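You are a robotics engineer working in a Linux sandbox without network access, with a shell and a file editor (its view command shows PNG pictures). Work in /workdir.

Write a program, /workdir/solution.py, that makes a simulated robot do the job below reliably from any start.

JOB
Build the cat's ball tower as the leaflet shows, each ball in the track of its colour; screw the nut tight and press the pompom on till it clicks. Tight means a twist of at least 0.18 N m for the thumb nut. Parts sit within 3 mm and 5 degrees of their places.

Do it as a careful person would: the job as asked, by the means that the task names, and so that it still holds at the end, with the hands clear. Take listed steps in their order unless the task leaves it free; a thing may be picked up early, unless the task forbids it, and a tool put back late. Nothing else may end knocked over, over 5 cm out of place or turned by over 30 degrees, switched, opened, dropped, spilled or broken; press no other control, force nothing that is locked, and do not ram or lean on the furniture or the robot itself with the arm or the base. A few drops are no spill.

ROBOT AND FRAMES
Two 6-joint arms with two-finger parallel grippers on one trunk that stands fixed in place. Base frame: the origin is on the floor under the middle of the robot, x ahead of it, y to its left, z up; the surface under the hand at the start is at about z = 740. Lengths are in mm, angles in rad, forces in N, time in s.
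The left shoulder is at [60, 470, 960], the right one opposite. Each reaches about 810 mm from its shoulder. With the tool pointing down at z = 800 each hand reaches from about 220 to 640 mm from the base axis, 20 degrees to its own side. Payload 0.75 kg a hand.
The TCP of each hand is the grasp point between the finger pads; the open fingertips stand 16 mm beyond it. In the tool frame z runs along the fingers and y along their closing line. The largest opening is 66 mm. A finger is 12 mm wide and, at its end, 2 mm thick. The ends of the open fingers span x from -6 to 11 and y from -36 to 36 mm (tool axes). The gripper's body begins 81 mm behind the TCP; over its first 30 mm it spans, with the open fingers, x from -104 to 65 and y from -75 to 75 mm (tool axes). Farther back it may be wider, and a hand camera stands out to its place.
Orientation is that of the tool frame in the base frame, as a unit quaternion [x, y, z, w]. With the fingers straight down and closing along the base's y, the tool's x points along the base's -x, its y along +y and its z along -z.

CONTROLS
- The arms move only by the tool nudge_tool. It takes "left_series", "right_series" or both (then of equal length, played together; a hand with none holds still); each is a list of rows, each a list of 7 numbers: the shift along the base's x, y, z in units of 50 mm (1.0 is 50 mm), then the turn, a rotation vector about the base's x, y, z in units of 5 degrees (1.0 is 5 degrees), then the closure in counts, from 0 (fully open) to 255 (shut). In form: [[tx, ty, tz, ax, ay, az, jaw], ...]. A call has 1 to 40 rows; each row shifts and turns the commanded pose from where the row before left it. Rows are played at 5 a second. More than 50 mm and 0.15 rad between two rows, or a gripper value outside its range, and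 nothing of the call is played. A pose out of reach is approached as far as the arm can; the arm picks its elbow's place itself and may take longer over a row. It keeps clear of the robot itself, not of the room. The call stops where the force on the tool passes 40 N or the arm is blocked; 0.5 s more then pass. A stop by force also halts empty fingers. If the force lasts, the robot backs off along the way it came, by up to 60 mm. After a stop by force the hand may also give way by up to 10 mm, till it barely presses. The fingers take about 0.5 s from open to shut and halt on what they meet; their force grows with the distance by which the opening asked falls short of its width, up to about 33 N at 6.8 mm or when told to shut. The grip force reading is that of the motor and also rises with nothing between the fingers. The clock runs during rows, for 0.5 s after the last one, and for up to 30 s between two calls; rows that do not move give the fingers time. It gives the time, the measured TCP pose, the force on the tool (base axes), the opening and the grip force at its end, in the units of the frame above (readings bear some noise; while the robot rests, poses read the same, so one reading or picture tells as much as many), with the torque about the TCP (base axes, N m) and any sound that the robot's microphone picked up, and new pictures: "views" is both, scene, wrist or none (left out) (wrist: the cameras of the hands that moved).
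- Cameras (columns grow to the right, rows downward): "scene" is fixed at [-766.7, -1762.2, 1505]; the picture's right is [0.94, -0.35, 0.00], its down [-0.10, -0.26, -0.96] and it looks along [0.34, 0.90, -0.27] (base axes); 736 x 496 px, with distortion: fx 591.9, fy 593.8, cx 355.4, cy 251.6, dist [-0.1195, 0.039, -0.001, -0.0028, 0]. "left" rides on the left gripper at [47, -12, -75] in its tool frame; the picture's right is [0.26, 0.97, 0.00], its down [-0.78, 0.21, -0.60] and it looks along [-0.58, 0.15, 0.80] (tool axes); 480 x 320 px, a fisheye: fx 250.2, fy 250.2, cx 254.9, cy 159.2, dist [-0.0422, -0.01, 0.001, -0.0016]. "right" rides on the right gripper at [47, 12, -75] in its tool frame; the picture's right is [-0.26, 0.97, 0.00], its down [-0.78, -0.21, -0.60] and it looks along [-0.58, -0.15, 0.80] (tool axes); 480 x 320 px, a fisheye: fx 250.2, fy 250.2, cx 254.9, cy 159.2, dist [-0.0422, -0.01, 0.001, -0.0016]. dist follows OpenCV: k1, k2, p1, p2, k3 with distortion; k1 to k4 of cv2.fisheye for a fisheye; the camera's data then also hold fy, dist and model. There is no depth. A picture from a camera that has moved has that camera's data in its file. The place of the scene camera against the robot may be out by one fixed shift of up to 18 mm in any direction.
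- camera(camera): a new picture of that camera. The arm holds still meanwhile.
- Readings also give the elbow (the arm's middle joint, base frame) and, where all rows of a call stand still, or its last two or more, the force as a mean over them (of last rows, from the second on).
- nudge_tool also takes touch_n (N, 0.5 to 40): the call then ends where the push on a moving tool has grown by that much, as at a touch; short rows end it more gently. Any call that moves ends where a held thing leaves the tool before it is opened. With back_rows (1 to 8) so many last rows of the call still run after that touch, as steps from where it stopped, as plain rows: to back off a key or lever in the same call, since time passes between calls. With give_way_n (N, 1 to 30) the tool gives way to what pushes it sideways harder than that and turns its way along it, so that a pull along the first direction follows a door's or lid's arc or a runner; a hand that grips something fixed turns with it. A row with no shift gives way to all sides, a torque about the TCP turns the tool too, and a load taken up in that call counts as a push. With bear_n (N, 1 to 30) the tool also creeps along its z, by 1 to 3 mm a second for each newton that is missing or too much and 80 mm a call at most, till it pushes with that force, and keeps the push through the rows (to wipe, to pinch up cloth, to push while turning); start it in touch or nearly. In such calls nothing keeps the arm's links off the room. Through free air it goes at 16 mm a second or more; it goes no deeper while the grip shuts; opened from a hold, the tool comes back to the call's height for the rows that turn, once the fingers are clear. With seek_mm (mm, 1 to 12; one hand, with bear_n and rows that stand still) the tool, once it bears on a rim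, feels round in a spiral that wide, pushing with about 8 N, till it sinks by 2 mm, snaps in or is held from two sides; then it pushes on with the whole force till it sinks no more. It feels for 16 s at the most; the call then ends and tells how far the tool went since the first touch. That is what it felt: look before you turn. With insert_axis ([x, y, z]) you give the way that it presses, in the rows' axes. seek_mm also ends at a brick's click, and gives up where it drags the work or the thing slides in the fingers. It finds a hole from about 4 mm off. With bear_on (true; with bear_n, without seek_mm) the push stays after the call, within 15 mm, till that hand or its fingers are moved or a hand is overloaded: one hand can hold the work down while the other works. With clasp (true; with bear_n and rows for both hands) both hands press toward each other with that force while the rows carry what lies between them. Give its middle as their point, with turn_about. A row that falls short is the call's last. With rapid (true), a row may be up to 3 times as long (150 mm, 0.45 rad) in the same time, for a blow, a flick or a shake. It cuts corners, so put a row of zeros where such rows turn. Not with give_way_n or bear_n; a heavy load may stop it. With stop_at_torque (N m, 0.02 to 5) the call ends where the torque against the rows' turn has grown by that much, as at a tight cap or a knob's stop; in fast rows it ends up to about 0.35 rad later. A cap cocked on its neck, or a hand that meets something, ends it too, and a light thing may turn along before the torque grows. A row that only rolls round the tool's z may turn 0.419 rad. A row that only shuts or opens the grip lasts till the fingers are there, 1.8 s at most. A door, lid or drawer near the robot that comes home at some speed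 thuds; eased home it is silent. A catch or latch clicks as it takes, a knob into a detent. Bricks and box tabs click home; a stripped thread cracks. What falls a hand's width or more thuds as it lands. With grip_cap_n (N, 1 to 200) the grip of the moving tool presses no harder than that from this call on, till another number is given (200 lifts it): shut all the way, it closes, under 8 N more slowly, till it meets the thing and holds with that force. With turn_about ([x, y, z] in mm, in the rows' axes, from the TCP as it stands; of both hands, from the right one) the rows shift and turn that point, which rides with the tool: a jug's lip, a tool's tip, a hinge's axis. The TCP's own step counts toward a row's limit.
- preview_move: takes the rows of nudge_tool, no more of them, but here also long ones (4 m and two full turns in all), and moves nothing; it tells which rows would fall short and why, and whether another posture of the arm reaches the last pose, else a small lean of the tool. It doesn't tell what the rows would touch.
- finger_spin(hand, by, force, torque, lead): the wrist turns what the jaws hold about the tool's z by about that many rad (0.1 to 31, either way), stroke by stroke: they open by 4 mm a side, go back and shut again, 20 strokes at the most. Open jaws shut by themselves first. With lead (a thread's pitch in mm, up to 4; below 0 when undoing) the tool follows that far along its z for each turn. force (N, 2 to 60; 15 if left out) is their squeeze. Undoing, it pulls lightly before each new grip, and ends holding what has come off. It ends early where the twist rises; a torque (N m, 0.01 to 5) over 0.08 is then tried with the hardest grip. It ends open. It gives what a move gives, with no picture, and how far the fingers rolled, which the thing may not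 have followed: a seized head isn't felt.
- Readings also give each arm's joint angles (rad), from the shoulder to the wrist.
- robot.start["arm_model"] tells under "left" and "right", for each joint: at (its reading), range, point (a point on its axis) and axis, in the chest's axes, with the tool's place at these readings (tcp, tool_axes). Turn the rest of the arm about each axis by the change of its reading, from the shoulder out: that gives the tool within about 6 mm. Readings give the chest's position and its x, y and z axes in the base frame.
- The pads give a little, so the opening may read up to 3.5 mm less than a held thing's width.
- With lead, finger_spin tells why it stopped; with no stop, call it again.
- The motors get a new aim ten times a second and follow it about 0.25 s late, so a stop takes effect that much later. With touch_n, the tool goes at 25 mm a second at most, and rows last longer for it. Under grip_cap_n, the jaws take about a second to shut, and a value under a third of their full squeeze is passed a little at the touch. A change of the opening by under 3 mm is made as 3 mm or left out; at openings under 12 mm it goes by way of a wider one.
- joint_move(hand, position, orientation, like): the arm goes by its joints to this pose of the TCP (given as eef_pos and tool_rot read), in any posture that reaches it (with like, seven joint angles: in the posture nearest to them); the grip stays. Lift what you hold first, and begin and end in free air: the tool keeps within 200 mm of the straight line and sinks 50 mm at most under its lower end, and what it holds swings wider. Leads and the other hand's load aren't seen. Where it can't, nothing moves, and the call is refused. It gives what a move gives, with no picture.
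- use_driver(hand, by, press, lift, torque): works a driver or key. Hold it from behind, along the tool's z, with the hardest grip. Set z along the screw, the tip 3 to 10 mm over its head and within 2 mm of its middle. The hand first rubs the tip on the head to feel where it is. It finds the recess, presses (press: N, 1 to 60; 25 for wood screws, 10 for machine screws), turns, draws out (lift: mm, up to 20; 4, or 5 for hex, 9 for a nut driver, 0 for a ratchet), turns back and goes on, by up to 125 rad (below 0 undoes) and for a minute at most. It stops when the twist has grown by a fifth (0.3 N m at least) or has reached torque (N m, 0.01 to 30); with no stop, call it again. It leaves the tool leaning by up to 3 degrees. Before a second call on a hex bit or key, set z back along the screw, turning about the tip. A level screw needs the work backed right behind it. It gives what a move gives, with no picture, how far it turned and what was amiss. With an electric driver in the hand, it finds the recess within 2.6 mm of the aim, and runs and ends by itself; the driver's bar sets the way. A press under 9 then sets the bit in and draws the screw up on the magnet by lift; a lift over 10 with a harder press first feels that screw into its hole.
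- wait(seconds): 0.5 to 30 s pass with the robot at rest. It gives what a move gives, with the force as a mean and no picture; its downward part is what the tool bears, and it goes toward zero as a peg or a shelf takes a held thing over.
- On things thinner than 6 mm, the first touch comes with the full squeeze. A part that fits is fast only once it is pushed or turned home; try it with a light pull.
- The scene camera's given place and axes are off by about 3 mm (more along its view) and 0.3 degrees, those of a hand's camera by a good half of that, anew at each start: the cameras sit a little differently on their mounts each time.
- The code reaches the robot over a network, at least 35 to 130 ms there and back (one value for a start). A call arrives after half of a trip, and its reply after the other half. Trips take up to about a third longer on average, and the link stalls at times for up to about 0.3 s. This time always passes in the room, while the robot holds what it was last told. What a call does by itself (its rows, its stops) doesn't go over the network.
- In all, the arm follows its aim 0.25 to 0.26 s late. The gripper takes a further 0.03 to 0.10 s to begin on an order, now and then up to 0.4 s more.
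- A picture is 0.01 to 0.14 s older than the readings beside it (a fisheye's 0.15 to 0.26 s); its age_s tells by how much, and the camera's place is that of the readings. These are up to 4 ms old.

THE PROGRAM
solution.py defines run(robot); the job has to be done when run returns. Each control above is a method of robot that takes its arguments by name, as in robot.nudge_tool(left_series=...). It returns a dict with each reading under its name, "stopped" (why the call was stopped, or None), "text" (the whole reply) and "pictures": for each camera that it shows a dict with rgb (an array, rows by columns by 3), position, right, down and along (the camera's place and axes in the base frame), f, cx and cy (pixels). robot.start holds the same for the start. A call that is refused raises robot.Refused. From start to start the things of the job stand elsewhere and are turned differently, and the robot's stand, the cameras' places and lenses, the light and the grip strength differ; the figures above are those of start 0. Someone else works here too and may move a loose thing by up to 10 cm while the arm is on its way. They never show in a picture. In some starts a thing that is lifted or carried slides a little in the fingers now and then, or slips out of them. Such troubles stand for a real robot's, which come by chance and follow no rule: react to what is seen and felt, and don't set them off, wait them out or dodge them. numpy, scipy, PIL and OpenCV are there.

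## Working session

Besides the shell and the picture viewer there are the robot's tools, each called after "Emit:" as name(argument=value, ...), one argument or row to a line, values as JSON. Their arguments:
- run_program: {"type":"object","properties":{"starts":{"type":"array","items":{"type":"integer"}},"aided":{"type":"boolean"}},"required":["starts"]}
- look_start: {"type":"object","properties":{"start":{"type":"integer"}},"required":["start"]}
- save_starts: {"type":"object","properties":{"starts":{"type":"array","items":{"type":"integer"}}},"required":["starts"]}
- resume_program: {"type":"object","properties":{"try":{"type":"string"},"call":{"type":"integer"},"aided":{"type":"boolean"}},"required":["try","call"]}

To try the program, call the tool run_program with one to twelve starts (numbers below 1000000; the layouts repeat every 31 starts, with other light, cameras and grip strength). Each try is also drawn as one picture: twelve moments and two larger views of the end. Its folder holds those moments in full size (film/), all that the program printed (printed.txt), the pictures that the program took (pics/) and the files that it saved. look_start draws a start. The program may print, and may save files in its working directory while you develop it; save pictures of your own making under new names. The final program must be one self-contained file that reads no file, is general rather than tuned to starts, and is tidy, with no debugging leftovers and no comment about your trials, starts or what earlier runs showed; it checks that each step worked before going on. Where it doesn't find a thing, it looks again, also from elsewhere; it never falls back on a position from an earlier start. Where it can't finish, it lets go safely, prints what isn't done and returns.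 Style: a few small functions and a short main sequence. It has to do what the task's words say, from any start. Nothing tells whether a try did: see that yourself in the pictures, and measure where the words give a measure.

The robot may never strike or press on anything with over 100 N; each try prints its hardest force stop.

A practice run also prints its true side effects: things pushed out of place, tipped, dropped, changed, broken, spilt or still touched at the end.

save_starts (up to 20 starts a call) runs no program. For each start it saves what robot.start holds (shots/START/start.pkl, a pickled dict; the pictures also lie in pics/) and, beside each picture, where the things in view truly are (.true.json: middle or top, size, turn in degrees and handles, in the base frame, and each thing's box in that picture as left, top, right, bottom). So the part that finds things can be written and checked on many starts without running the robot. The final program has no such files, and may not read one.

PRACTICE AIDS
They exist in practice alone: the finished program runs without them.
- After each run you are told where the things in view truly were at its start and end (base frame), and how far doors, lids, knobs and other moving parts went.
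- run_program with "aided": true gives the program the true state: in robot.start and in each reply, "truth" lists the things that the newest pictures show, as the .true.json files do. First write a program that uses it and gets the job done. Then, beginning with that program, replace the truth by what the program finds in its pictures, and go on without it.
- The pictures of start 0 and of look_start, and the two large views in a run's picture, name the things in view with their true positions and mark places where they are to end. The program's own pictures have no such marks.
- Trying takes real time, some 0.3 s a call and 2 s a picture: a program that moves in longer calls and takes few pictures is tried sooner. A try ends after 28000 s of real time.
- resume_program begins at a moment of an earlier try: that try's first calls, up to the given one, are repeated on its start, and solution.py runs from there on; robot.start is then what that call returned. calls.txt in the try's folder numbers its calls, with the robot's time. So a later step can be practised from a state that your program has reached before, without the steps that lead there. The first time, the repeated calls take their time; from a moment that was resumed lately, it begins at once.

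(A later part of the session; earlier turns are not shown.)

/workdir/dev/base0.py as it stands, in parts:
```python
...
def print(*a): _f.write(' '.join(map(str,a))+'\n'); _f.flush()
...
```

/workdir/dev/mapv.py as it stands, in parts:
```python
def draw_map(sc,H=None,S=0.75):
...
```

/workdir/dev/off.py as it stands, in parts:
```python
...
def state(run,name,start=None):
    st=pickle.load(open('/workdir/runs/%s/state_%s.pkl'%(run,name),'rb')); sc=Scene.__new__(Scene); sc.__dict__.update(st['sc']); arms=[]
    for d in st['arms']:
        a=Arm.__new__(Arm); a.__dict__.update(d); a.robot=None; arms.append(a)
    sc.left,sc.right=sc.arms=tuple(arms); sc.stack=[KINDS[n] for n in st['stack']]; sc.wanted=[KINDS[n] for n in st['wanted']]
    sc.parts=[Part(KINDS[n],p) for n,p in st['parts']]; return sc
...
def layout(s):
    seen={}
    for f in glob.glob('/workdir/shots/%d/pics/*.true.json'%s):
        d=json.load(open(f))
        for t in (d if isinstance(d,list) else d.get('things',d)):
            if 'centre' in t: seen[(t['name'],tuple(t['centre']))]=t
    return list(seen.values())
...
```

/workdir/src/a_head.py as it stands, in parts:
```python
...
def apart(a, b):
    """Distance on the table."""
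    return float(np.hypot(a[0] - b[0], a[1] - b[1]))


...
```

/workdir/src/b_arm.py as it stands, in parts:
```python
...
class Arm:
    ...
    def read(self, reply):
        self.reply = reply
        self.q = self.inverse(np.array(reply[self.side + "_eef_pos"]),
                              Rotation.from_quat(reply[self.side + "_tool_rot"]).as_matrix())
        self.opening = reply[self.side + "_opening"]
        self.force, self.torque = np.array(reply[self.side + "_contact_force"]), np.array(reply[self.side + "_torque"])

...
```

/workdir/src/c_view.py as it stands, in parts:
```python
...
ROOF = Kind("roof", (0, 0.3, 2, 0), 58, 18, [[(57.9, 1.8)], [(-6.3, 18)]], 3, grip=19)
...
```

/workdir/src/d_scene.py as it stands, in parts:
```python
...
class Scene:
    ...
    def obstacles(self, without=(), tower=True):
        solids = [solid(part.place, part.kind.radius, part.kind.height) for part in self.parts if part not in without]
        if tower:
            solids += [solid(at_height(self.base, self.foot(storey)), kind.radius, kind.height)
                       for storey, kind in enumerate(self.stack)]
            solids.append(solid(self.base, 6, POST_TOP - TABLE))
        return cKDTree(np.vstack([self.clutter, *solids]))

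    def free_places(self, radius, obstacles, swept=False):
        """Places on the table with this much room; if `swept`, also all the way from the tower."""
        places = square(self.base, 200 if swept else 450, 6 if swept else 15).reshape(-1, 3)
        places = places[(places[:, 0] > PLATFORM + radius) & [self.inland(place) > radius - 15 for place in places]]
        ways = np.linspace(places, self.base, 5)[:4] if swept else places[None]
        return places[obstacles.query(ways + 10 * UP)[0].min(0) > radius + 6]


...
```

```bash
cd /workdir; cat src/e_steps.py src/f_finish.py; cat tmp/exp.py; cat dev/rec.py dev/build.sh
```

```text
# ---------------------------------------------------------------- handling parts

# At this tilt the hand clears both the post and the table.
LEANING = 44


def sight_part(scene, arm, part, reach):
    """Corrects a part's place from a new picture."""
    views = [arm.look()]
    place, share = fit(views, part.kind, part.place, 4)
    if share < 0.7 or apart(place, part.place) > 4:
        found = scene.locate(views, part.kind, part.place, reach)
        if not found and (share < 0.4 or apart(place, part.place) > 4):
            raise Failed(f"the {part.kind.name} is no longer where it was")
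        place = found[0] if found else place
    log('  sight', part.kind.name, place - part.place, round(share, 2))
    part.place = place


def sight_tower(scene, view):
    """Corrects the tower's place from its topmost part other than a spacer."""
    storey = max(i for i, kind in enumerate(scene.stack) if kind is not SPACER)
    kind = scene.stack[storey]
    for _, place in spot([view], kind, at_height(scene.base, scene.foot(storey)), 130)[:3]:
        place, share = fit([view], kind, place, 8)
        log('  tower', kind.name, (place - scene.base)[:2], round(share, 2))
        if share > 0.5:
            scene.base = at_height(place, TABLE)
            return
    raise Failed("the tower is not where it was")


def visit_tower(scene, arm, axes):
    scene.give_way_to(arm)
    arm.opening_asked = FULL_OPENING
    arm.travel(at_height(scene.base, TRAVEL), axes)
    sight_tower(scene, arm.look())


def check_grip(arm, kind, within=3.5):
    if abs(arm.opening + 1.5 - kind.width) > within:
        raise Failed(f"the {kind.name} is not in the fingers")


def grip(arm, kind, foot):
    arm.set_opening(0)
    log('  closed', arm.opening)
    check_grip(arm, kind)
    tcp, axes = arm.tool()
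    arm.held = axes.T @ (foot - tcp) * [1, 0, 1]


def release(arm, opening):
    arm.set_opening(opening)
    arm.held = GRIP


def take(scene, arm, part, axes):
    """Closes in on a part, looking at it on the way, and grips it."""
    kind = part.kind
    scene.give_way_to(arm)
    arm.opening_asked = FULL_OPENING
    arm.travel(part.place + (kind.grip + 70) * UP, axes)
    for rise, reach in ((25, 20), (3, 12)):
        sight_part(scene, arm, part, reach)
        arm.opening_asked = kind.width + 17
        if not arm.sink(part.place + (kind.grip + rise) * UP, axes, within=4):
            raise Failed(f"the hand met something on its way to the {kind.name}")
    arm.settle(part.place + kind.grip * UP, axes, 1.2)
    sight_part(scene, arm, part, 8)
    log('  at grip', arm.pose()[0] - part.place - kind.grip * UP, arm.force)
    grip(arm, kind, part.place)


def put_down(arm, part, place, axes):
    arm.travel(place + 25 * UP, axes, TABLE + 110)
    arm.sink(place + 6 * UP, axes)
    arm.sink(place - UP, axes)
    log('  put', arm.pose()[0] - place, arm.force)
    check_grip(arm, part.kind)
    part.place = at_height(arm.pose()[0], TABLE)
    release(arm, part.kind.width + 17)
    arm.go(arm.pose()[0] + 60 * UP, axes)


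def set_aside(scene, part, places, tilts=(LEANING,)):
    """Moves a part to the nearest of these places that a hand can take it to."""
    kind, obstacles = part.kind, scene.obstacles([part])
    places = places[np.argsort(np.linalg.norm(places - part.place, axis=1))]
    for limit in (0.6, 3, np.inf):
        for arm in sorted(scene.arms, key=lambda arm: apart(arm.shoulder, part.place)):
            for start in stances(arm, part.place + kind.grip * UP, tilts, kind.width + 17, obstacles, 70)[:1]:
                for place in places[:60]:
                    for end in stances(arm, place + kind.grip * UP, [start.tilt], kind.width + 17, obstacles, 70, OFFSETS[start.sign])[:1]:
                        if end.cost < limit:
                            log('aside', kind.name, arm.side, place, start.cost, start.tilt, end.cost)
                            take(scene, arm, part, start.axes)
                            return put_down(arm, part, place, end.axes)
    raise Failed(f"no place to set the {kind.name} aside was found")


# ---------------------------------------------------------------- moving the tower

def slide_base(scene, place):
    """Slides the base, which is too heavy to lift, by the foot of its post."""
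    arm, height = scene.right, POST.grip * UP
    options = stances(arm, scene.base + height, [LEANING], 34, scene.obstacles(tower=False), TRAVEL - TABLE - POST.grip)
    options = [stance for stance in options if arm.reaches(at_height(place, TRAVEL), stance.axes)]
    if not options:
        raise Failed("the base is out of reach")
    axes, pull = options[0].axes, 4 * UP
    visit_tower(scene, arm, axes)
    arm.opening_asked = 34
    arm.go(scene.base + height, axes)
    arm.settle(scene.base + height, axes, 1.2)
    grip(arm, POST, scene.base)
    while apart(arm.pose()[0], place) > 4 and np.linalg.norm(pull) < 25:
        here = at_height(arm.pose()[0], TABLE)
        goal = here + 6 * unit(place - here)
        arm.push(goal, axes, pull, rest=1)
        pull = pull + 0.3 * (goal - arm.pose()[0]) * [1, 1, 0]
        log('  haul', arm.pose()[0] - place, pull, arm.force, arm.opening)
    arm.push(arm.pose()[0], axes, 0 * UP)
    scene.base = at_height(arm.pose()[0], TABLE)
    release(arm, 40)
    arm.go(at_height(scene.base, TRAVEL), axes)
    visit_tower(scene, arm, axes)


def place_tower(scene, shortfall):
    """Moves the tower to where `shortfall`, in mm of reach, is least. Sets aside what is in the way."""
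    if shortfall(scene.base) <= 0:
        return
    movable = [part for part in scene.parts if part.kind in (SPACER, ROOF, NUT)]

    def in_the_way(part, place):
        return min(apart(part.place, point) for point in np.linspace(scene.base, place, 5)[1:]) < BASE.radius + part.kind.radius + 7

    def cost(place):
        return max(shortfall(place) + 12, 0) + apart(place, scene.base) / 20 + 14 * sum(in_the_way(part, place) for part in movable)

    places = scene.free_places(BASE.radius, scene.obstacles(movable, tower=False), swept=True)
    place = min([scene.base, *places], key=cost)
    log('place tower', place - scene.base, shortfall(scene.base), shortfall(place))
    for part in [part for part in movable if in_the_way(part, place)]:
        spots = scene.free_places(part.kind.radius + 20, scene.obstacles([part]))
        set_aside(scene, part, spots[np.linalg.norm(spots - place, axis=1) > BASE.radius + part.kind.radius + 30])
    if place is not scene.base:
        slide_base(scene, place)


# ---------------------------------------------------------------- stacking

def plan_stacking(scene, kind):
    """The part, arm and tool axes (at the part, at the post) that suit best."""
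    plans, seat = [], at_height(scene.base, scene.top() + kind.grip)
    for part in [part for part in scene.parts if part.kind is kind]:
        near_part, near_post = scene.obstacles([part]), scene.obstacles([part], tower=False)
        for arm in scene.arms:
            for sign in (1, -1):
                start = stances(arm, part.place + kind.grip * UP, [LEANING], kind.width + 17, near_part, 70, OFFSETS[sign])
                end = stances(arm, seat, [LEANING], kind.width + 17, near_post, TRAVEL + 4 - seat[2], OFFSETS[sign])
                if start and end:
                    cost = start[0].cost + end[0].cost + apart(part.place, arm.shoulder) / 2000
                    plans.append((cost, part, arm, start[0].axes, end[0].axes))
    if not plans:
        raise Failed(f"no hand can bring the {kind.name} to the post")
    log(kind.name, [(round(float(p[0]), 2), p[2].side) for p in sorted(plans, key=lambda plan: plan[0])[:3]])
    return min(plans, key=lambda plan: plan[0])[1:]


def thread(scene, arm, kind, axes, seat):
    """Slides the held part over the post's tip and shoulder, and down to its seat.

    A blocked arm pushes outward, so the part is aimed a little inward, where that frees it.
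    """
    for inward, aside in ((0.8, 0), (1.8, 0), (1.2, 1.8), (1.2, -1.8), (-1.2, 0)):
        axis = scene.base - about_z(np.radians(arm.outward(scene.base))) @ [inward, aside, 0]
        if arm.pose()[0][2] > POST_TOP - 6:
            arm.settle(at_height(axis, POST_TOP + 7), axes, 1.2)
        elif arm.pose()[0][2] < SHOULDER + 10:
            arm.go(at_height(axis, SHOULDER + 18), axes, step=5)
        if arm.sink(at_height(axis, max(SHOULDER - 12, seat + 3)), axes, step=12, within=3):
            break
        log('  STUCK', inward, aside, arm.pose()[0] - at_height(scene.base, 0), arm.force)
        check_grip(arm, kind)
        arm.go(arm.pose()[0] + 6 * UP, axes)
    else:
        raise Failed(f"the {kind.name} did not go over the post")
    arm.sink(at_height(scene.base, seat + 7), axes, within=3)
    arm.sink(at_height(scene.base, seat), axes)
    log('  seat', arm.pose()[0] - at_height(scene.base, seat), arm.force)
    check_grip(arm, kind)
    if arm.pose()[0][2] > seat + 5:
        raise Failed(f"the {kind.name} stuck on the post")


def stack(scene, kind):
    part, arm, at_part, at_post = plan_stacking(scene, kind)
    visit_tower(scene, arm, at_post)
    take(scene, arm, part, at_part)
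    log('  inhand', fit([arm.look()], kind, arm.pose()[0], 4, True)[0] - arm.pose()[0])
    arm.travel(at_height(scene.base, POST_TOP + 14), at_post, POST_TOP + 14)
    check_grip(arm, kind)
    log('  inhand', fit([arm.look()], kind, arm.pose()[0], 4, True)[0] - arm.pose()[0], arm.opening)
    thread(scene, arm, kind, at_post, scene.top())
    release(arm, kind.width + 14)
    arm.go(at_height(scene.base, TRAVEL), at_post)
    scene.used(part)
    scene.stack.append(kind)
    log('  truth', arm.look() and [(t['name'], t['centre'], t['tilt']) for t in arm.robot.truth or [] if apart(t['centre'], scene.base) < 14 and t['name'] in ('tower base', kind.name, 'tower ' + kind.name)])


def lay_ball(scene, kind):
    arm, part, track_ = scene.right, scene.part(kind), scene.stack[-2]
    options = stances(arm, part.place + kind.grip * UP, [20, 10, 0, 30, 40], 49, scene.obstacles([part]), 70)
    if not options:
        raise Failed(f"the {kind.name} is out of reach")
    log(kind.name, options[0].cost, options[0].tilt)
    take(scene, arm, part, options[0].axes)
    floor = scene.top() - SPACER.height - track_.height + track_.floor
    place = at_height(scene.base, floor + 2) - (track_.radius - 20.5) * level(arm.outward(scene.base))
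    axes = arm.facing(place, 20 * options[0].sign, 30)
    arm.travel(place + 30 * UP, axes, max(floor + 60, TABLE + 130))
    arm.sink(place + 3 * UP, axes)
    arm.settle(place, axes, 1.5)
    log('  ball', arm.pose()[0] - place, arm.force, arm.opening)
    check_grip(arm, kind)
    release(arm, 42)
    arm.go(place + 90 * UP, axes)
    arm.look()
    scene.used(part)


# ---------------------------------------------------------------- the nut

TIGHT = 0.3  # N m, as read: well over what is asked, and less than turns the tower
# The hand's sweep to either side and its tilt; the first pair that keeps the elbow well bent is used.
WIDE_STROKES = [(50, 25), (50, 35), (50, 45), (40, 45), (30, 48)]
SHORT_STROKES = [(24, 15), (24, 22), (24, 29), (20, 36)]


def beside(arm, point, offset, tilt):
    """Tool axes with the camera underneath, which leaves the wrist free to roll either way."""
    return arm.facing(point, offset + 180, -tilt)


def swing(arm, point, tilt, start, end, **options):
    """Swings the leaning hand round the upright line through a point."""
    offsets = np.linspace(start, end, int(abs(end - start) / 5) + 2)[1:]
    if not arm.follow([arm.nearest(point, beside(arm, point, offset, tilt)) for offset in offsets], **options):
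        raise Failed("the hand was stopped at the nut")


def feel_nut(scene, arm):
    """Corrects the tower's place across the fingers that hold the nut."""
    check_grip(arm, NUT, 1.8)
    point, axes = arm.pose()
    across = unit(axes[:, 1] * [1, 1, 0])
    scene.base = scene.base + across * (across @ (point - scene.base))


def nut_grip(scene):
    return at_height(scene.base, scene.foot(scene.stack.index(NUT)) + NUT.grip)


def stroke(scene, arm, sweep, tilt, steps):
    """Grips the nut, turns it clockwise and lets go. Returns the twist it took."""
    arm.settle(nut_grip(scene), beside(arm, scene.base, sweep, tilt), 1.0)
    arm.set_opening(0)
    feel_nut(scene, arm)
    offsets = np.linspace(sweep, -sweep, steps + 1)
    for start, end in zip(offsets, offsets[1:]):
        swing(arm, nut_grip(scene), tilt, start, end, free=False, rest=0)
        scene.nut_turned += start - end
        twist = min(arm.torque[2], -arm.torque @ arm.tool()[1][:, 2] / np.cos(np.radians(tilt)))
        log('  turn', round(scene.nut_turned), round(end), (arm.pose()[0] - nut_grip(scene)).round(1), arm.force, arm.torque[2], round(twist, 2), arm.opening)
        feel_nut(scene, arm)
        if twist > TIGHT:
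            break
    arm.set_opening(NUT.width + 14)
    swing(arm, nut_grip(scene), tilt, end, sweep)
    log('  truth', scene.base[:2], tr(arm, 'nut', 'base'))
    return twist


def screw_nut(scene):
    """Runs the nut down in wide strokes, and tightens it in short ones with the hand more upright."""
    arm = min(scene.arms, key=lambda arm: apart(arm.shoulder, scene.base))
    visit_tower(scene, arm, arm.facing(scene.base, 25, LEANING))
    for choices, steps, turns in ((WIDE_STROKES, 1, 5), (SHORT_STROKES, 4, 9)):
        for sweep, tilt in choices:
            if arm.joints(nut_grip(scene), beside(arm, scene.base, sweep, tilt))[2] > 1.05:
                break
        axes = beside(arm, scene.base, sweep, tilt)
        log('screw', arm.side, sweep, tilt, apart(arm.shoulder, scene.base))
        arm.opening_asked = NUT.width + 18
        arm.travel(nut_grip(scene) + 20 * UP, axes, POST_TOP + 14)
        arm.sink(nut_grip(scene), axes, step=12)
        while scene.nut_turned < 360 * turns:
            if stroke(scene, arm, sweep, tilt, steps) > TIGHT and steps > 1:
                arm.go(at_height(scene.base, TRAVEL))
                return
    raise Failed("the nut does not get tight")


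# ---------------------------------------------------------------- the teaser

def sight_teaser(scene):
    """Looks at the teaser from close by. Returns its cap, its pompom and all else that is in the way."""
    arm, ends = scene.right, [scene.part(CAP), scene.part(POMPOM)]
    above, obstacles = (ends[0].place + ends[1].place) / 2 + 100 * UP, scene.obstacles(ends)
    options = stances(arm, above, [36, LEANING, 20, 54], FULL_OPENING, obstacles, 0)
    scene.give_way_to(arm)
    arm.opening_asked = FULL_OPENING
    arm.travel(above, options[0].axes if options else arm.facing(above, 20, 54))
    for part in ends:
        sight_part(scene, arm, part, 20)
    log('  teaser', ends[0].place, ends[1].place, apart(ends[0].place, ends[1].place), bearing(ends[1].place - ends[0].place), tr(arm, 'teaser'))
    return *ends, obstacles


def cap_stances(arm, place, heading, obstacles):
    """The ways to lean over a lying teaser and grip its cap, when it points along `heading`."""
    offset = heading + 180 - arm.outward(place)
    return stances(arm, place + CAP.grip * UP, [LEANING, 36, 28], CAP.width + 17, obstacles, 60, [offset])


def turn_teaser(scene, cap, pompom, obstacles):
    """Lays the teaser, by its pompom, where and how its cap can be gripped."""
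    arm, heading = scene.right, bearing(pompom.place - cap.place)
    skews = np.add.outer([0, 180], np.arange(-45, 46, 5)).ravel()
    starts = stances(arm, pompom.place + POMPOM.grip * UP, [LEANING, 30, 15], POMPOM.width + 17, obstacles, 30,
                     heading - arm.outward(pompom.place) + skews)
    starts.sort(key=lambda start: start.cost + (start.axes[:, 1] @ level(heading)) ** 2)
    places = scene.free_places(75, obstacles)
    places = places[np.argsort([apart(place, pompom.place) / 4 + abs(apart(place, arm.shoulder) - 430) for place in places])]
    for start in starts[:8]:
        for place in places[:80:4]:
            for offset in (30, -30, 50, -50):
                turn = arm.outward(place) + 180 + offset - heading
                axes, cap_place = about_z(np.radians(turn)) @ start.axes, place - TEASER * level(heading + turn)
                ends = stances(arm, place + POMPOM.grip * UP, [start.tilt], POMPOM.width + 17, obstacles, 70,
                               [bearing(axes[:, 0]) - arm.outward(place)])
                grips = cap_stances(arm, cap_place, heading + turn, obstacles)
                if ends and grips and ends[0].cost + grips[0].cost < 1.5:
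                    log('turn teaser', start.cost, start.tilt, start.axes[:, 1] @ level(heading), place, offset, ends[0].cost, grips[0].cost)
                    take(scene, arm, pompom, start.axes)
                    put_down(arm, pompom, place, axes)
                    cap.place = cap_place
                    return
    raise Failed("the teaser cannot be laid within reach")


def take_teaser(scene):
    """Grips the teaser's cap. Returns the tilt at which the hand then holds it upright."""
    arm = scene.right
    for _ in range(3):
        cap, pompom, obstacles = sight_teaser(scene)
        options = cap_stances(arm, cap.place, bearing(pompom.place - cap.place), obstacles)
        log('  options', [(round(o.cost, 2), o.tilt) for o in options])
        if options and options[0].cost < 2:
            take(scene, arm, cap, options[0].axes)
            axes = arm.tool()[1]
            along = axes.T @ unit(pompom.place + POMPOM.grip * UP - cap.place - CAP.grip * UP)
            arm.held = (arm.held + axes.T @ (CAP.grip * UP) - CAP_LENGTH / 2 * along) * [1, 0, 1]
            return np.degrees(np.arctan2(-along[0], -along[2]))
        turn_teaser(scene, cap, pompom, obstacles)
    raise Failed("the teaser's cap cannot be gripped")


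def upright_teaser(arm, tip, tilt):
    """Tool axes that hold the teaser upright over the post, with wrist and elbow well bent."""
    def ease(axes):
        q = arm.joints(tip, axes)
        return min(q[4], 0.6) + min(q[2], 1.2)
    return max((beside(arm, tip, offset, tilt) for offset in (0, 15, -15, 25, -25, 35, -35)), key=ease)
def run(robot):
    robot=Rec(robot)
    try:
        sc=Scene(robot); sc.survey(); save_state(sc,'survey')
        place_tower(sc,lambda place: max(apart(place, arm.shoulder) for arm in sc.arms) - 675); save_state(sc,'placed')
        for bl,cover in zip(BALLS,TRACKS+[ROOF]):
            stack(sc,SPACER); lay_ball(sc,bl); stack(sc,cover)
        sc.left.park(); sc.right.park(); save_state(sc,'roof')
    except Failed as e: log('FAILED',e); print('FAILED',e)
    finally: dump()
# ---- development recorder (not part of the final program)
import pickle as _pk, sys as _sys
np.set_printoptions(suppress=True,linewidth=200,precision=2)
_out=open('out.txt','w'); REC=[]
def log(*a): _out.write(' '.join(map(str,a))+'\n'); _out.flush()
class Rec:
    def __init__(s,robot): s._r=robot; s.start=robot.start; s.Refused=robot.Refused; s.n=0; s.truth=robot.start.get('truth'); REC.append(('start',{},robot.start))
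    def __getattr__(s,name):
        def call(**kw):
            r=getattr(s._r,name)(**kw); s.n+=1; REC.append((name,kw,r))
            if r.get('truth'): s.truth=r['truth']
            extra=[l for l in r['text'].split('\n') if not l.startswith(('time_s','left_','right_','chest','head','left joints','right joints','taken','truth'))]
            if r['stopped'] or extra: log('   #%d'%s.n,name,r.get('time_s'),r['stopped'],extra)
            return r
        return call
def dump(): _pk.dump(REC,open('rec.pkl','wb'))
def true_at(robot,name,near=None):
    c=[t for t in robot.truth if t['name']==name]
    if not c: return None
    t=min(c,key=lambda t:0 if near is None else apart(t['centre'],near)); return t
KINDS={k.name:k for k in [BASE,*TRACKS,*BALLS,ROOF,SPACER,NUT,CAP,POMPOM,STAND]}
def save_state(sc,name):
    rb=sc.left.robot
    st=dict(n=rb.n,arms=[{k:v for k,v in a.__dict__.items() if k not in('robot','reply')} for a in sc.arms],
      sc={k:v for k,v in sc.__dict__.items() if k not in('left','right','arms','stack','parts','wanted')},
      stack=[k.name for k in sc.stack],wanted=[k.name for k in sc.wanted],parts=[(p.kind.name,p.place) for p in sc.parts])
    _pk.dump(st,open('state_%s.pkl'%name,'wb')); log('== state',name,'call',rb.n)
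def load_state(robot,blob):
    import base64,zlib
    st=_pk.loads(zlib.decompress(base64.b64decode(blob))); sc=Scene.__new__(Scene); sc.__dict__.update(st['sc']); arms=[]
    for d in st['arms']:
        a=Arm.__new__(Arm); a.__dict__.update(d); a.robot=robot; a.reply=robot.start; arms.append(a)
    sc.left,sc.right=sc.arms=tuple(arms); sc.stack=[KINDS[n] for n in st['stack']]; sc.wanted=[KINDS[n] for n in st['wanted']]
    sc.parts=[Part(KINDS[n],p) for n,p in st['parts']]; robot.n=st['n']; return sc
def tr(arm,*names):
    arm.look(); return [(t['name'],t['centre'],t['yaw'],t['tilt']) for t in arm.robot.truth or [] if 'centre' in t and any(n in t['name'] for n in names)]
#!/bin/bash
# dev build: src + recorder + experiment [state.pkl to embed as STATE]
cd /workdir; cat src/*.py dev/rec.py ${1:-tmp/exp.py} > solution.py
if [ -n "$2" ]; then python -c "
import sys,base64,zlib,pickle; b=open('$2','rb').read(); print('STATE=%r'%base64.b64encode(zlib.compress(b))); print('resume at call',pickle.loads(b)['n'],file=sys.stderr)" >> solution.py; fi
python -m py_compile solution.py
```

```bash
cd /workdir; cat dev/off.py dev/mapv.py dev/sub.py dev/mont.py; cat tmp/e2.py tmp/e1.py; ls runs | tail -30
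```

```text
import pickle,glob,sys,json,base64,zlib,numpy as np,cv2
np.set_printoptions(suppress=True,linewidth=200,precision=2)
for f in sorted(glob.glob('/workdir/src/*.py')): exec(compile(open(f).read(),f,'exec'))
def log(*a): print(*a) if VERB else None
VERB=True
KINDS={k.name:k for k in [BASE,*TRACKS,*BALLS,ROOF,SPACER,NUT,CAP,POMPOM,STAND]}
class Fake:
    def __init__(s,start): s.start=start
def rec(run): return pickle.load(open('/workdir/runs/%s/rec.pkl'%run,'rb'))
def state(run,name,start=None):
    st=pickle.load(open('/workdir/runs/%s/state_%s.pkl'%(run,name),'rb')); sc=Scene.__new__(Scene); sc.__dict__.update(st['sc']); arms=[]
    for d in st['arms']:
        a=Arm.__new__(Arm); a.__dict__.update(d); a.robot=None; arms.append(a)
    sc.left,sc.right=sc.arms=tuple(arms); sc.stack=[KINDS[n] for n in st['stack']]; sc.wanted=[KINDS[n] for n in st['wanted']]
    sc.parts=[Part(KINDS[n],p) for n,p in st['parts']]; return sc
def views_of(R,sc,lo=0,hi=10**6):
    out=[]
    for i,(n,kw,r) in enumerate(R):
        if lo<=i<=hi and kw.get('views')=='wrist':
            a=sc.left if 'left_series' in kw else sc.right
            a.read(r); v=View(a); v.n=i; v.raw=r['pictures'][a.side]['rgb']; out.append(v)
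    return out
def truths(R,lo=0,hi=10**6):
    T={}
    for i,(n,kw,r) in enumerate(R):
        if lo<=i<=hi:
            for t in r.get('truth') or []:
                if 'centre' in t: T.setdefault((t['name'],tuple(t['centre'][:2])),t)
    return list(T.values())
def aims(R,a):
    "replay commanded joint aims of arm a: yields (i,aim,q,reply,kw)"
    tcp=ax=None
    for i,(n,kw,r) in enumerate(R):
        if n=='joint_move' and kw['hand']==a.side:
            tcp=np.array(kw['position']); ax=Rotation.from_quat(kw['orientation']).as_matrix()
        elif n=='nudge_tool' and a.side+'_series' in kw and tcp is not None:
            for row in kw[a.side+'_series']:
                tcp=tcp+50*np.array(row[:3]); ax=Rotation.from_rotvec(np.radians(5*np.array(row[3:6]))).as_matrix()@ax
        else: continue
        a.read(r); yield i,a.inverse(tcp,ax),a.q.copy(),r,kw
def layout(s):
    seen={}
    for f in glob.glob('/workdir/shots/%d/pics/*.true.json'%s):
        d=json.load(open(f))
        for t in (d if isinstance(d,list) else d.get('things',d)):
            if 'centre' in t: seen[(t['name'],tuple(t['centre']))]=t
    return list(seen.values())
def jac(a,q):
    t,ax=a.forward(q); J=np.zeros((6,6))
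    for k in range(6):
        d=np.zeros(6); d[k]=1e-5; t2,ax2=a.forward(q+d); J[:3,k]=(t2-t)/1e-2; J[3:,k]=turn_between(ax,ax2)/1e-5
    return J
def draw_map(sc,H=None,S=0.75):
    im=np.zeros((int(750*S),int(1300*S),3),np.uint8)
    def P(p): return (int((500-p[1])*S),int((900-p[0])*S))
    for p in sc.clutter[np.argsort(sc.clutter[:,2])]:
        c=cv2.applyColorMap(np.uint8([[min(255,(p[2]-740)*1.6)]]),cv2.COLORMAP_JET)[0,0].tolist(); cv2.circle(im,P(p),3,c,-1)
    for p in sc.parts+[Part(BASE,sc.base)]: cv2.circle(im,P(p.place),int(p.kind.radius*S),(255,255,255),1)
    if H is not None:
        for p in H: cv2.circle(im,P(p),1,(255,0,255),-1)
    cv2.polylines(im,[np.int32([P(p) for p in sc.outline.reshape(-1,2)])],True,(0,255,0))
    return im
def sub(f,a,b):
    s=open(f).read(); assert s.count(a)==1,(f,a,s.count(a)); open(f,'w').write(s.replace(a,b))
import sys,cv2,numpy as np,glob,os
# mont.py out scale cols files...
out,sc,cols=sys.argv[1],float(sys.argv[2]),int(sys.argv[3]); ims=[]
for f in sys.argv[4:]:
    a=cv2.imread(f)
    if 'scene' not in f and 'film' not in f and not os.environ.get('RAW'): a=a[::-1,::-1]
    a=cv2.resize(np.ascontiguousarray(a),(int(480*sc),int(320*sc)),interpolation=cv2.INTER_CUBIC if a.shape[1]<480*sc else cv2.INTER_AREA)
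    cv2.putText(a,os.path.basename(f)[:-4],(3,14),0,0.5,(0,255,255),1); ims.append(a)
while len(ims)%cols: ims.append(ims[0]*0)
cv2.imwrite(out,np.vstack([np.hstack(ims[i:i+cols]) for i in range(0,len(ims),cols)]))
def run(robot):
    robot=Rec(robot)
    try:
        sc=load_state(robot,STATE); arm=sc.right
        tip=at_height(sc.base+[1,1.5,0],POST_TOP); axes=upright_teaser(arm,tip,sc.tilt)
        for r,az in [(0,0),(2.5,45),(2.5,135),(2.5,225),(2.5,315),(3.8,45),(3.8,135),(3.8,225),(3.8,315),(5,45),(5,135),(5,225),(5,315)]:
            p=tip+r*level(az)
            arm.go(at_height(arm.pose()[0],POST_TOP+9),axes); arm.settle(p+7*UP,axes,0.7); a=arm.pose()[0]-tip
            for F in (2,5,7):
                arm.push(at_height(p,arm.pose()[0][2]-3),axes,-F*UP)
            log(r,az,a.round(1),(arm.pose()[0]-tip).round(1),arm.force,tr(arm,'teaser','base'))
    except Failed as e: log('FAILED',e); print('FAILED',e)
    finally: dump()
def run(robot):
    robot=Rec(robot)
    try:
        sc=load_state(robot,STATE); arm=sc.right; height=POST.grip*UP
        axes=stances(arm, sc.base + height, [LEANING], 30, sc.obstacles(tower=False), 37)[0].axes
        visit_tower(sc,arm,axes); arm.opening_asked=30
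        arm.go(sc.base+height,axes); arm.settle(sc.base+height,axes,1.0); grip(arm,POST,sc.base+height)
        p0=arm.pose()[0]; a0=arm.q-(arm.lag_up+arm.lag_down)/2; s=arm.strain(UP); print('strain',s*1000,arm.lag_up*1000,arm.lag_down*1000)
        for F in list(range(0,31,3))+[20,10,0]:
            arm.play([a0+F*s],rest=3); d=arm.pose()[0]-p0
            print(F,d,arm.force,((arm.q-arm.aim)*1000).round(),arm.opening)
            if d[2]>12 and F>20: arm.look(); print([(t['name'],t['centre'],t['tilt']) for t in robot.truth if 'base' in t['name']])
        release(arm,40); arm.go(at_height(sc.base,TRAVEL),axes); arm.look()
    except Failed as e: log('FAILED',e); print('FAILED',e)
    finally: dump()
008_start1
008_start11
008_start13
008_start14
008_start3
008_start8
009_start1
010_start1
010_start3
010_start8
011_start8
012_start1
012_start3
012_start8
013_start1
013_start13
013_start8
014_start8
015_start3
016_start3
017_start8
018_start8
019_start8
020_start8
021_start8
022_start8
023_start8
024_start8
025_start8
026_start8
```

View /workdir/start0/pics/000_scene.png

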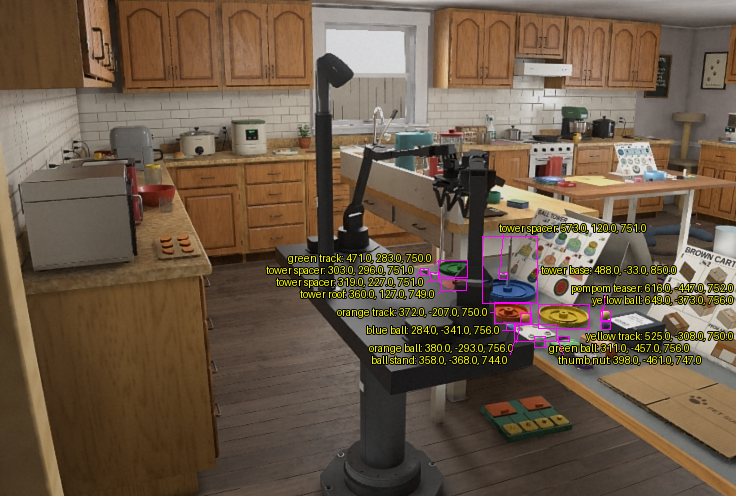

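```bash
cd /workdir; cat > tmp/a1.py <<'E'
exec(open('/workdir/dev/off.py').read()); exec(open('/workdir/dev/mapv.py').read())
sc=state('013_start13','survey'); sc.nut_turned=0
print([a.shoulder for a in sc.arms])
part=sc.part(ROOF)
for m in (20,10,4,0):
    sp=sc.free_places(part.kind.radius+m,sc.obstacles([part])); print(m,len(sp),sp[:,:2].round().tolist()[:40])
cv2.imwrite('tmp/m.png',draw_map(sc,sp))
E
python tmp/a1.py; python dev/mont.py tmp/m2.png 1.0 3 $(ls runs/013_start13/pics/*left*.png | head -9)
```

```text
[array([ 60. , 470. , 960.1]), array([  60. , -470. ,  960.1])]
20 73 [[458.0, 90.0], [458.0, 105.0], [458.0, 120.0], [473.0, 90.0], [473.0, 105.0], [473.0, 120.0], [473.0, 135.0], [788.0, 225.0], [803.0, 225.0], [803.0, 240.0], [803.0, 255.0], [818.0, 225.0], [818.0, 240.0], [818.0, 255.0], [818.0, 270.0], [818.0, 285.0], [833.0, 225.0], [833.0, 240.0], [833.0, 255.0], [833.0, 270.0], [833.0, 285.0], [848.0, -420.0], [863.0, -420.0], [863.0, -405.0], [878.0, -420.0], [878.0, -405.0], [878.0, -390.0], [878.0, -375.0], [878.0, -360.0], [893.0, -420.0], [893.0, -405.0], [893.0, -390.0], [893.0, -375.0], [893.0, -360.0], [908.0, -420.0], [908.0, -405.0], [908.0, -390.0], [908.0, -375.0], [923.0, -420.0], [923.0, -405.0]]
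10 131 [[443.0, 75.0], [443.0, 90.0], [443.0, 105.0], [443.0, 120.0], [443.0, 135.0], [458.0, 75.0], [458.0, 90.0], [458.0, 105.0], [458.0, 120.0], [458.0, 135.0], [473.0, 75.0], [473.0, 90.0], [473.0, 105.0], [473.0, 120.0], [473.0, 135.0], [473.0, 150.0], [488.0, 75.0], [488.0, 90.0], [488.0, 105.0], [488.0, 120.0], [488.0, 135.0], [488.0, 150.0], [488.0, 165.0], [773.0, 210.0], [788.0, -450.0], [788.0, -435.0], [788.0, 210.0], [788.0, 225.0], [788.0, 240.0], [788.0, 255.0], [803.0, -435.0], [803.0, 210.0], [803.0, 225.0], [803.0, 240.0], [803.0, 255.0], [803.0, 270.0], [803.0, 285.0], [818.0, -435.0], [818.0, 210.0], [818.0, 225.0]]
4 161 [[443.0, 75.0], [443.0, 90.0], [443.0, 105.0], [443.0, 120.0], [443.0, 135.0], [458.0, 75.0], [458.0, 90.0], [458.0, 105.0], [458.0, 120.0], [458.0, 135.0], [473.0, 60.0], [473.0, 75.0], [473.0, 90.0], [473.0, 105.0], [473.0, 120.0], [473.0, 135.0], [473.0, 150.0], [488.0, 75.0], [488.0, 90.0], [488.0, 105.0], [488.0, 120.0], [488.0, 135.0], [488.0, 150.0], [488.0, 165.0], [503.0, 150.0], [773.0, -435.0], [773.0, 210.0], [773.0, 225.0], [773.0, 240.0], [788.0, -450.0], [788.0, -435.0], [788.0, 210.0], [788.0, 225.0], [788.0, 240.0], [788.0, 255.0], [788.0, 270.0], [803.0, -450.0], [803.0, -435.0], [803.0, 210.0], [803.0, 225.0]]
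0 196 [[443.0, 75.0], [443.0, 90.0], [443.0, 105.0], [443.0, 120.0], [443.0, 135.0], [443.0, 300.0], [458.0, 60.0], [458.0, 75.0], [458.0, 90.0], [458.0, 105.0], [458.0, 120.0], [458.0, 135.0], [458.0, 150.0], [458.0, 300.0], [473.0, 60.0], [473.0, 75.0], [473.0, 90.0], [473.0, 105.0], [473.0, 120.0], [473.0, 135.0], [473.0, 150.0], [473.0, 165.0], [488.0, 60.0], [488.0, 75.0], [488.0, 90.0], [488.0, 105.0], [488.0, 120.0], [488.0, 135.0], [488.0, 150.0], [488.0, 165.0], [488.0, 180.0], [503.0, 75.0], [503.0, 150.0], [503.0, 165.0], [758.0, 210.0], [773.0, -435.0], [773.0, 210.0], [773.0, 225.0], [773.0, 240.0], [773.0, 255.0]]
```

View /workdir/tmp/m2.png

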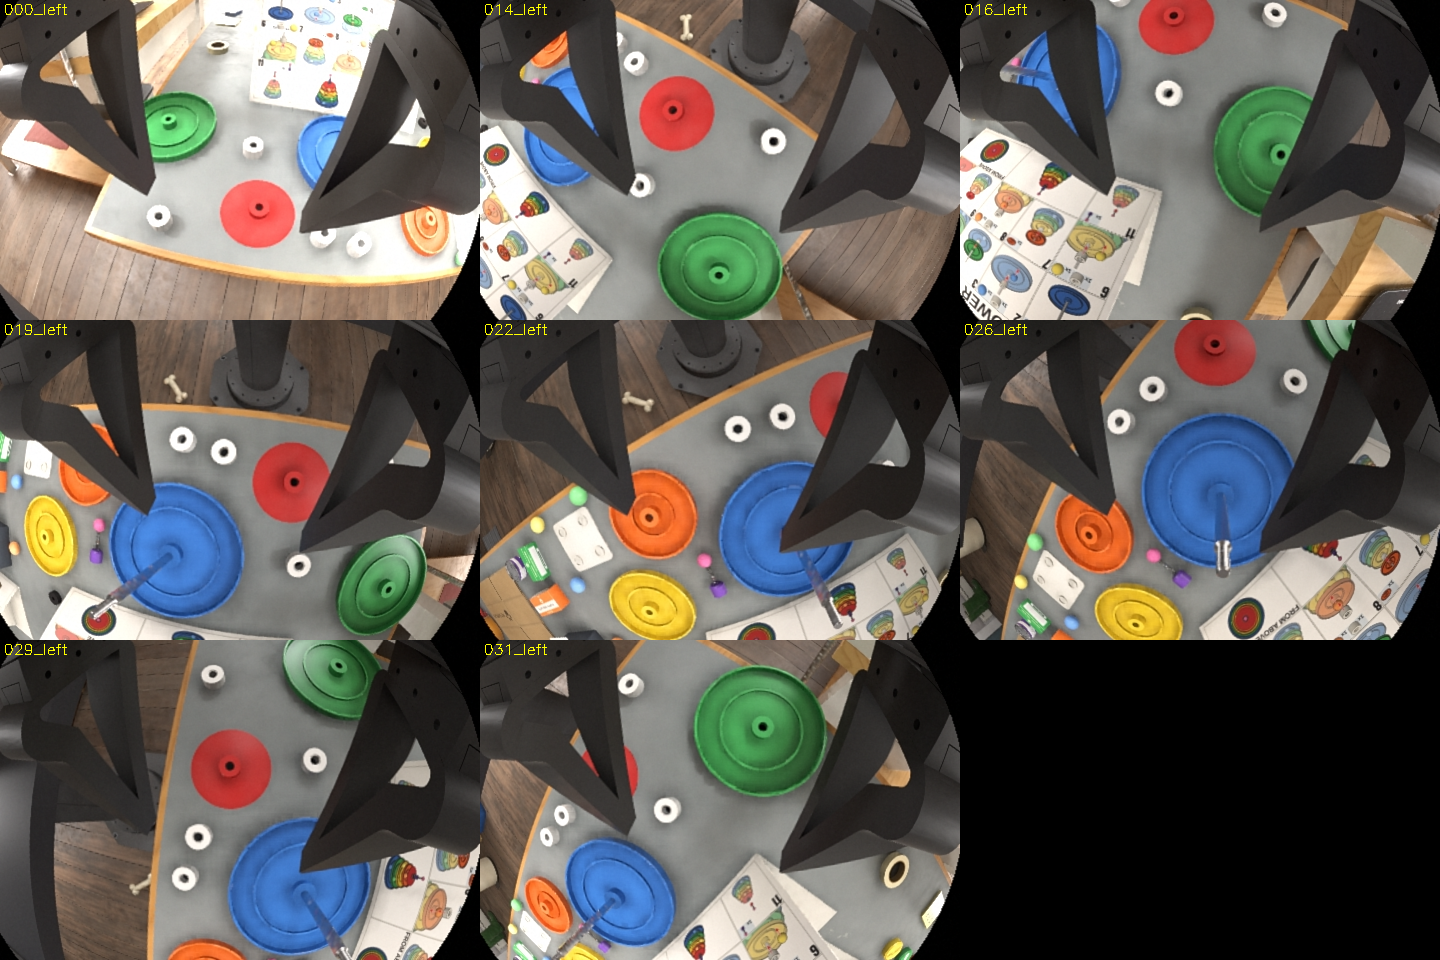

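View /workdir/tmp/m.png

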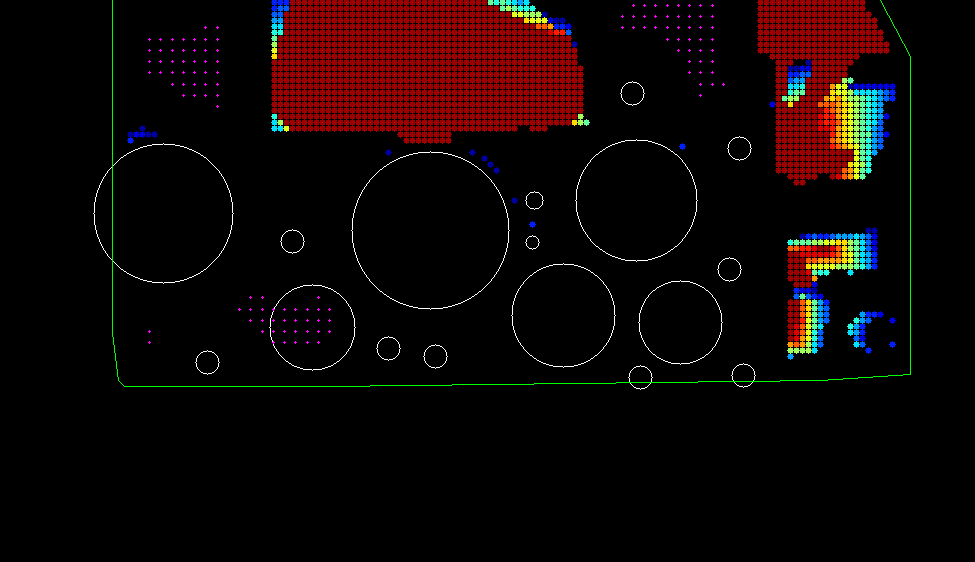

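```bash
cd /workdir; cat > tmp/a2.py <<'E'
exec(open('/workdir/dev/off.py').read())
L,Rr=np.array([60,470]),np.array([60,-470])
for s in range(31):
    T=layout(s); b=[t for t in T if t['name']=='tower base'][0]['centre']
    far=[(t['name'].replace('tower ','')[:8],round(apart(t['centre'],L)),round(apart(t['centre'],Rr))) for t in T if any(k in t['name'] for k in('spacer','track','roof','nut')) and apart(t['centre'],Rr)>690]
    ball=max(round(apart(t['centre'],Rr)) for t in T if 'ball' in t['name'] or 'teaser' in t['name'])
    print(s,b[:2],round(apart(b,L)),round(apart(b,Rr)),'ballmax',ball,'leftparts',len(far),'maxL',max([f[1] for f in far] or [0]))
E
python tmp/a2.py
```

```text
0 [488.0, -33.0] 660 612 ballmax 597 leftparts 5 maxL 621
1 [488.0, -32.0] 660 612 ballmax 627 leftparts 4 maxL 532
2 [488.0, -33.0] 660 612 ballmax 572 leftparts 4 maxL 597
3 [488.0, -83.0] 699 577 ballmax 612 leftparts 5 maxL 655
4 [488.0, -32.0] 660 612 ballmax 521 leftparts 4 maxL 566
5 [538.0, -83.0] 731 615 ballmax 643 leftparts 5 maxL 683
6 [488.0, -83.0] 699 577 ballmax 639 leftparts 4 maxL 496
7 [538.0, -33.0] 694 648 ballmax 656 leftparts 5 maxL 662
8 [488.0, -82.0] 698 578 ballmax 517 leftparts 5 maxL 1096
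9 [538.0, -83.0] 731 615 ballmax 692 leftparts 4 maxL 641
10 [538.0, -83.0] 731 615 ballmax 465 leftparts 5 maxL 680
11 [488.0, -132.0] 739 545 ballmax 626 leftparts 3 maxL 669
12 [538.0, -83.0] 731 615 ballmax 559 leftparts 4 maxL 621
13 [588.0, -82.0] 764 655 ballmax 632 leftparts 4 maxL 1086
14 [488.0, -33.0] 660 612 ballmax 670 leftparts 4 maxL 529
15 [488.0, -32.0] 660 612 ballmax 641 leftparts 5 maxL 553
16 [488.0, -33.0] 660 612 ballmax 699 leftparts 3 maxL 465
17 [488.0, -33.0] 660 612 ballmax 528 leftparts 3 maxL 591
18 [488.0, -33.0] 660 612 ballmax 660 leftparts 6 maxL 1073
19 [488.0, -33.0] 660 612 ballmax 656 leftparts 5 maxL 621
20 [488.0, -83.0] 699 577 ballmax 648 leftparts 4 maxL 632
21 [538.0, -33.0] 694 648 ballmax 683 leftparts 5 maxL 623
22 [488.0, -32.0] 660 612 ballmax 713 leftparts 4 maxL 571
23 [488.0, -32.0] 660 612 ballmax 513 leftparts 4 maxL 623
24 [488.0, -33.0] 660 612 ballmax 656 leftparts 3 maxL 563
25 [538.0, -33.0] 694 648 ballmax 616 leftparts 6 maxL 658
26 [488.0, -32.0] 660 612 ballmax 550 leftparts 5 maxL 519
27 [538.0, -33.0] 694 648 ballmax 639 leftparts 4 maxL 532
28 [438.0, -32.0] 628 579 ballmax 558 leftparts 4 maxL 558
29 [488.0, -33.0] 660 612 ballmax 638 leftparts 4 maxL 554
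30 [488.0, -33.0] 660 612 ballmax 676 leftparts 5 maxL 620
```

```bash
cd /workdir; grep -h "^   #" runs/01[2-9]*/out.txt runs/02*/out.txt | cut -c1-330 | sed 's/#[0-9]* //' | sort | uniq | head -40; tail -30 runs/025_start8/out.txt | cut -c1-220
```

```text
   finger_spin 255.3 the grip shut on nothing ['fingers rolled: 2.618', 'strokes: 2', 'stopped: the grip shut on nothing']
   finger_spin 273.0 None ['fingers rolled: 6.283', 'strokes: 4']
   finger_spin 291.0 it turns too hard, or the strokes slip, at about 0.13 N m ['fingers rolled: 5.428', 'strokes: 5', 'stopped: it turns too hard, or the strokes slip, at about 0.13 N m']
   finger_spin 330.8 None ['fingers rolled: 6.283', 'strokes: 5']
   finger_spin 332.6 None ['fingers rolled: 6.283', 'strokes: 4']
   finger_spin 364.6 None ['fingers rolled: 6.283', 'strokes: 4']
   finger_spin 414.1 the grip shut on nothing ['fingers rolled: 5.76', 'strokes: 3', 'stopped: the grip shut on nothing']
   finger_spin 454.5 None ['fingers rolled: 6.283', 'strokes: 5']
   nudge_tool 1291.4 stopped in row 3 (right hand): the torque grew by the amount asked; the commanded pose is now the measured one ['stopped in row 3 (right hand): the torque grew by the amount asked; the commanded pose is now the measured one']
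   nudge_tool 1327.2 stopped in row 4 (right hand): the held thing left the tool; the commanded pose is now the measured one ['stopped in row 4 (right hand): the held thing left the tool; the commanded pose is now the measured one']
   nudge_tool 1341.9 stopped in row 5 (right hand): the held thing left the tool; the commanded pose is now the measured one ['stopped in row 5 (right hand): the held thing left the tool; the commanded pose is now the measured one']
   nudge_tool 1429.0 None ['heard: snap']
  tower nut [-0.3  -0.98] 0.89
  sight cap [-0.05 -1.27  0.  ] 1
    cand pompom 0.71 0.5 [ 432. -440.  740.]
  sight pompom [0.71 0.58 0.  ] 0.5
  teaser [ 465.77 -485.77  740.  ] [ 432.26 -440.03  740.  ] 56.706415554442984 126.23141957425197 [('pompom teaser', [455.0, -463.0, 752.0], 127.0, 91)]
  options [(np.float64(0.21), 36), (np.float64(0.29), 28), (np.float64(1.02), 44)]
  sight cap [-0.52  0.99  0.  ] 1
      sink [-0.79  0.4  -1.57] 793 [-0.7  0.4  0.5]
      sink [3.65 0.72 1.55] 779 [-1.6  0.   1.5]
  sight cap [-0.04  0.21  0.  ] 1
      sink [-0.69  1.43 -0.22] 755 [0.7 0.7 1.5]
  sight cap [-0.96  1.02  0.  ] 1
  at grip [ 1.27 -1.59 -0.82] [-0.6 -0.6  0.1]
  closed 23.1
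56.02432742674634 [ 0.54  0.37  1.65  1.14  0.72 -1.62] [462.94 -79.36 965.3 ] [('tower base', [469.0, -79.0, 850.0], -103.0, 0), ('pompom teaser', [468.0, -81.0, 1001.0], -101.0, 1)]
== state teaser call 646
1 [ 0.12 -0.34  2.05] [-0.4  0.3  1.3] [('pompom teaser', [468.0, -81.0, 999.0], -101.0, 1)]
-2 [-0.22  1.14  0.16] [1.2 2.3 1.3] [('pompom teaser', [467.0, -80.0, 996.0], -101.0, 2)]
-5 [-0.07  0.72 -4.64] [1.9 4.6 3.4] [('pompom teaser', [467.0, -80.0, 992.0], -101.0, 2)]
-8 [ 0.06  1.11 -4.82] [2.2 2.9 4. ] [('pompom teaser', [467.0, -80.0, 992.0], -101.0, 2)]
-11 [ 0.96  1.39 -5.52] [-0.7  0.4 12.8] [('pompom teaser', [468.0, -80.0, 991.0], -101.0, 2)]
6 [ 0.41  0.94 -5.33] [ 1.9  5.4 11.1] 23.1 [('tower base', [469.0, -79.0, 850.0], -103.0, 0), ('pompom teaser', [468.0, -80.0, 991.0], -102.0, 1)]
   #659 nudge_tool 1429.0 None ['heard: snap']
12 [ 0.58  1.32 -6.23] [ 5.3  6.1 14.3] 23.0 [('tower base', [469.0, -79.0, 850.0], -103.0, 0), ('pompom teaser', [468.0, -79.0, 991.0], -101.0, 1)]
18 [ 0.57  1.61 -6.34] [ 2.7  4.4 21.7] 23.0 [('tower base', [469.0, -79.0, 850.0], -103.0, 0), ('pompom teaser', [468.0, -79.0, 991.0], -101.0, 1)]
24 [ 0.78  1.72 -6.62] [ 3.2  3.1 30.6] 23.0 [('tower base', [469.0, -79.0, 850.0], -103.0, 0), ('pompom teaser', [469.0, -79.0, 990.0], -101.0, 0)]
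30 [ 0.75  1.24 -9.78] [ 1.8  2.2 35.4] 23.0 [('tower base', [469.0, -79.0, 850.0], -103.0, 0), ('pompom teaser', [469.0, -79.0, 990.0], -101.0, 0)]
[('tower base', [469.0, -79.0, 850.0], -103.0, 0), ('pompom teaser', [469.0, -79.0, 990.0], -101.0, 0)]
```

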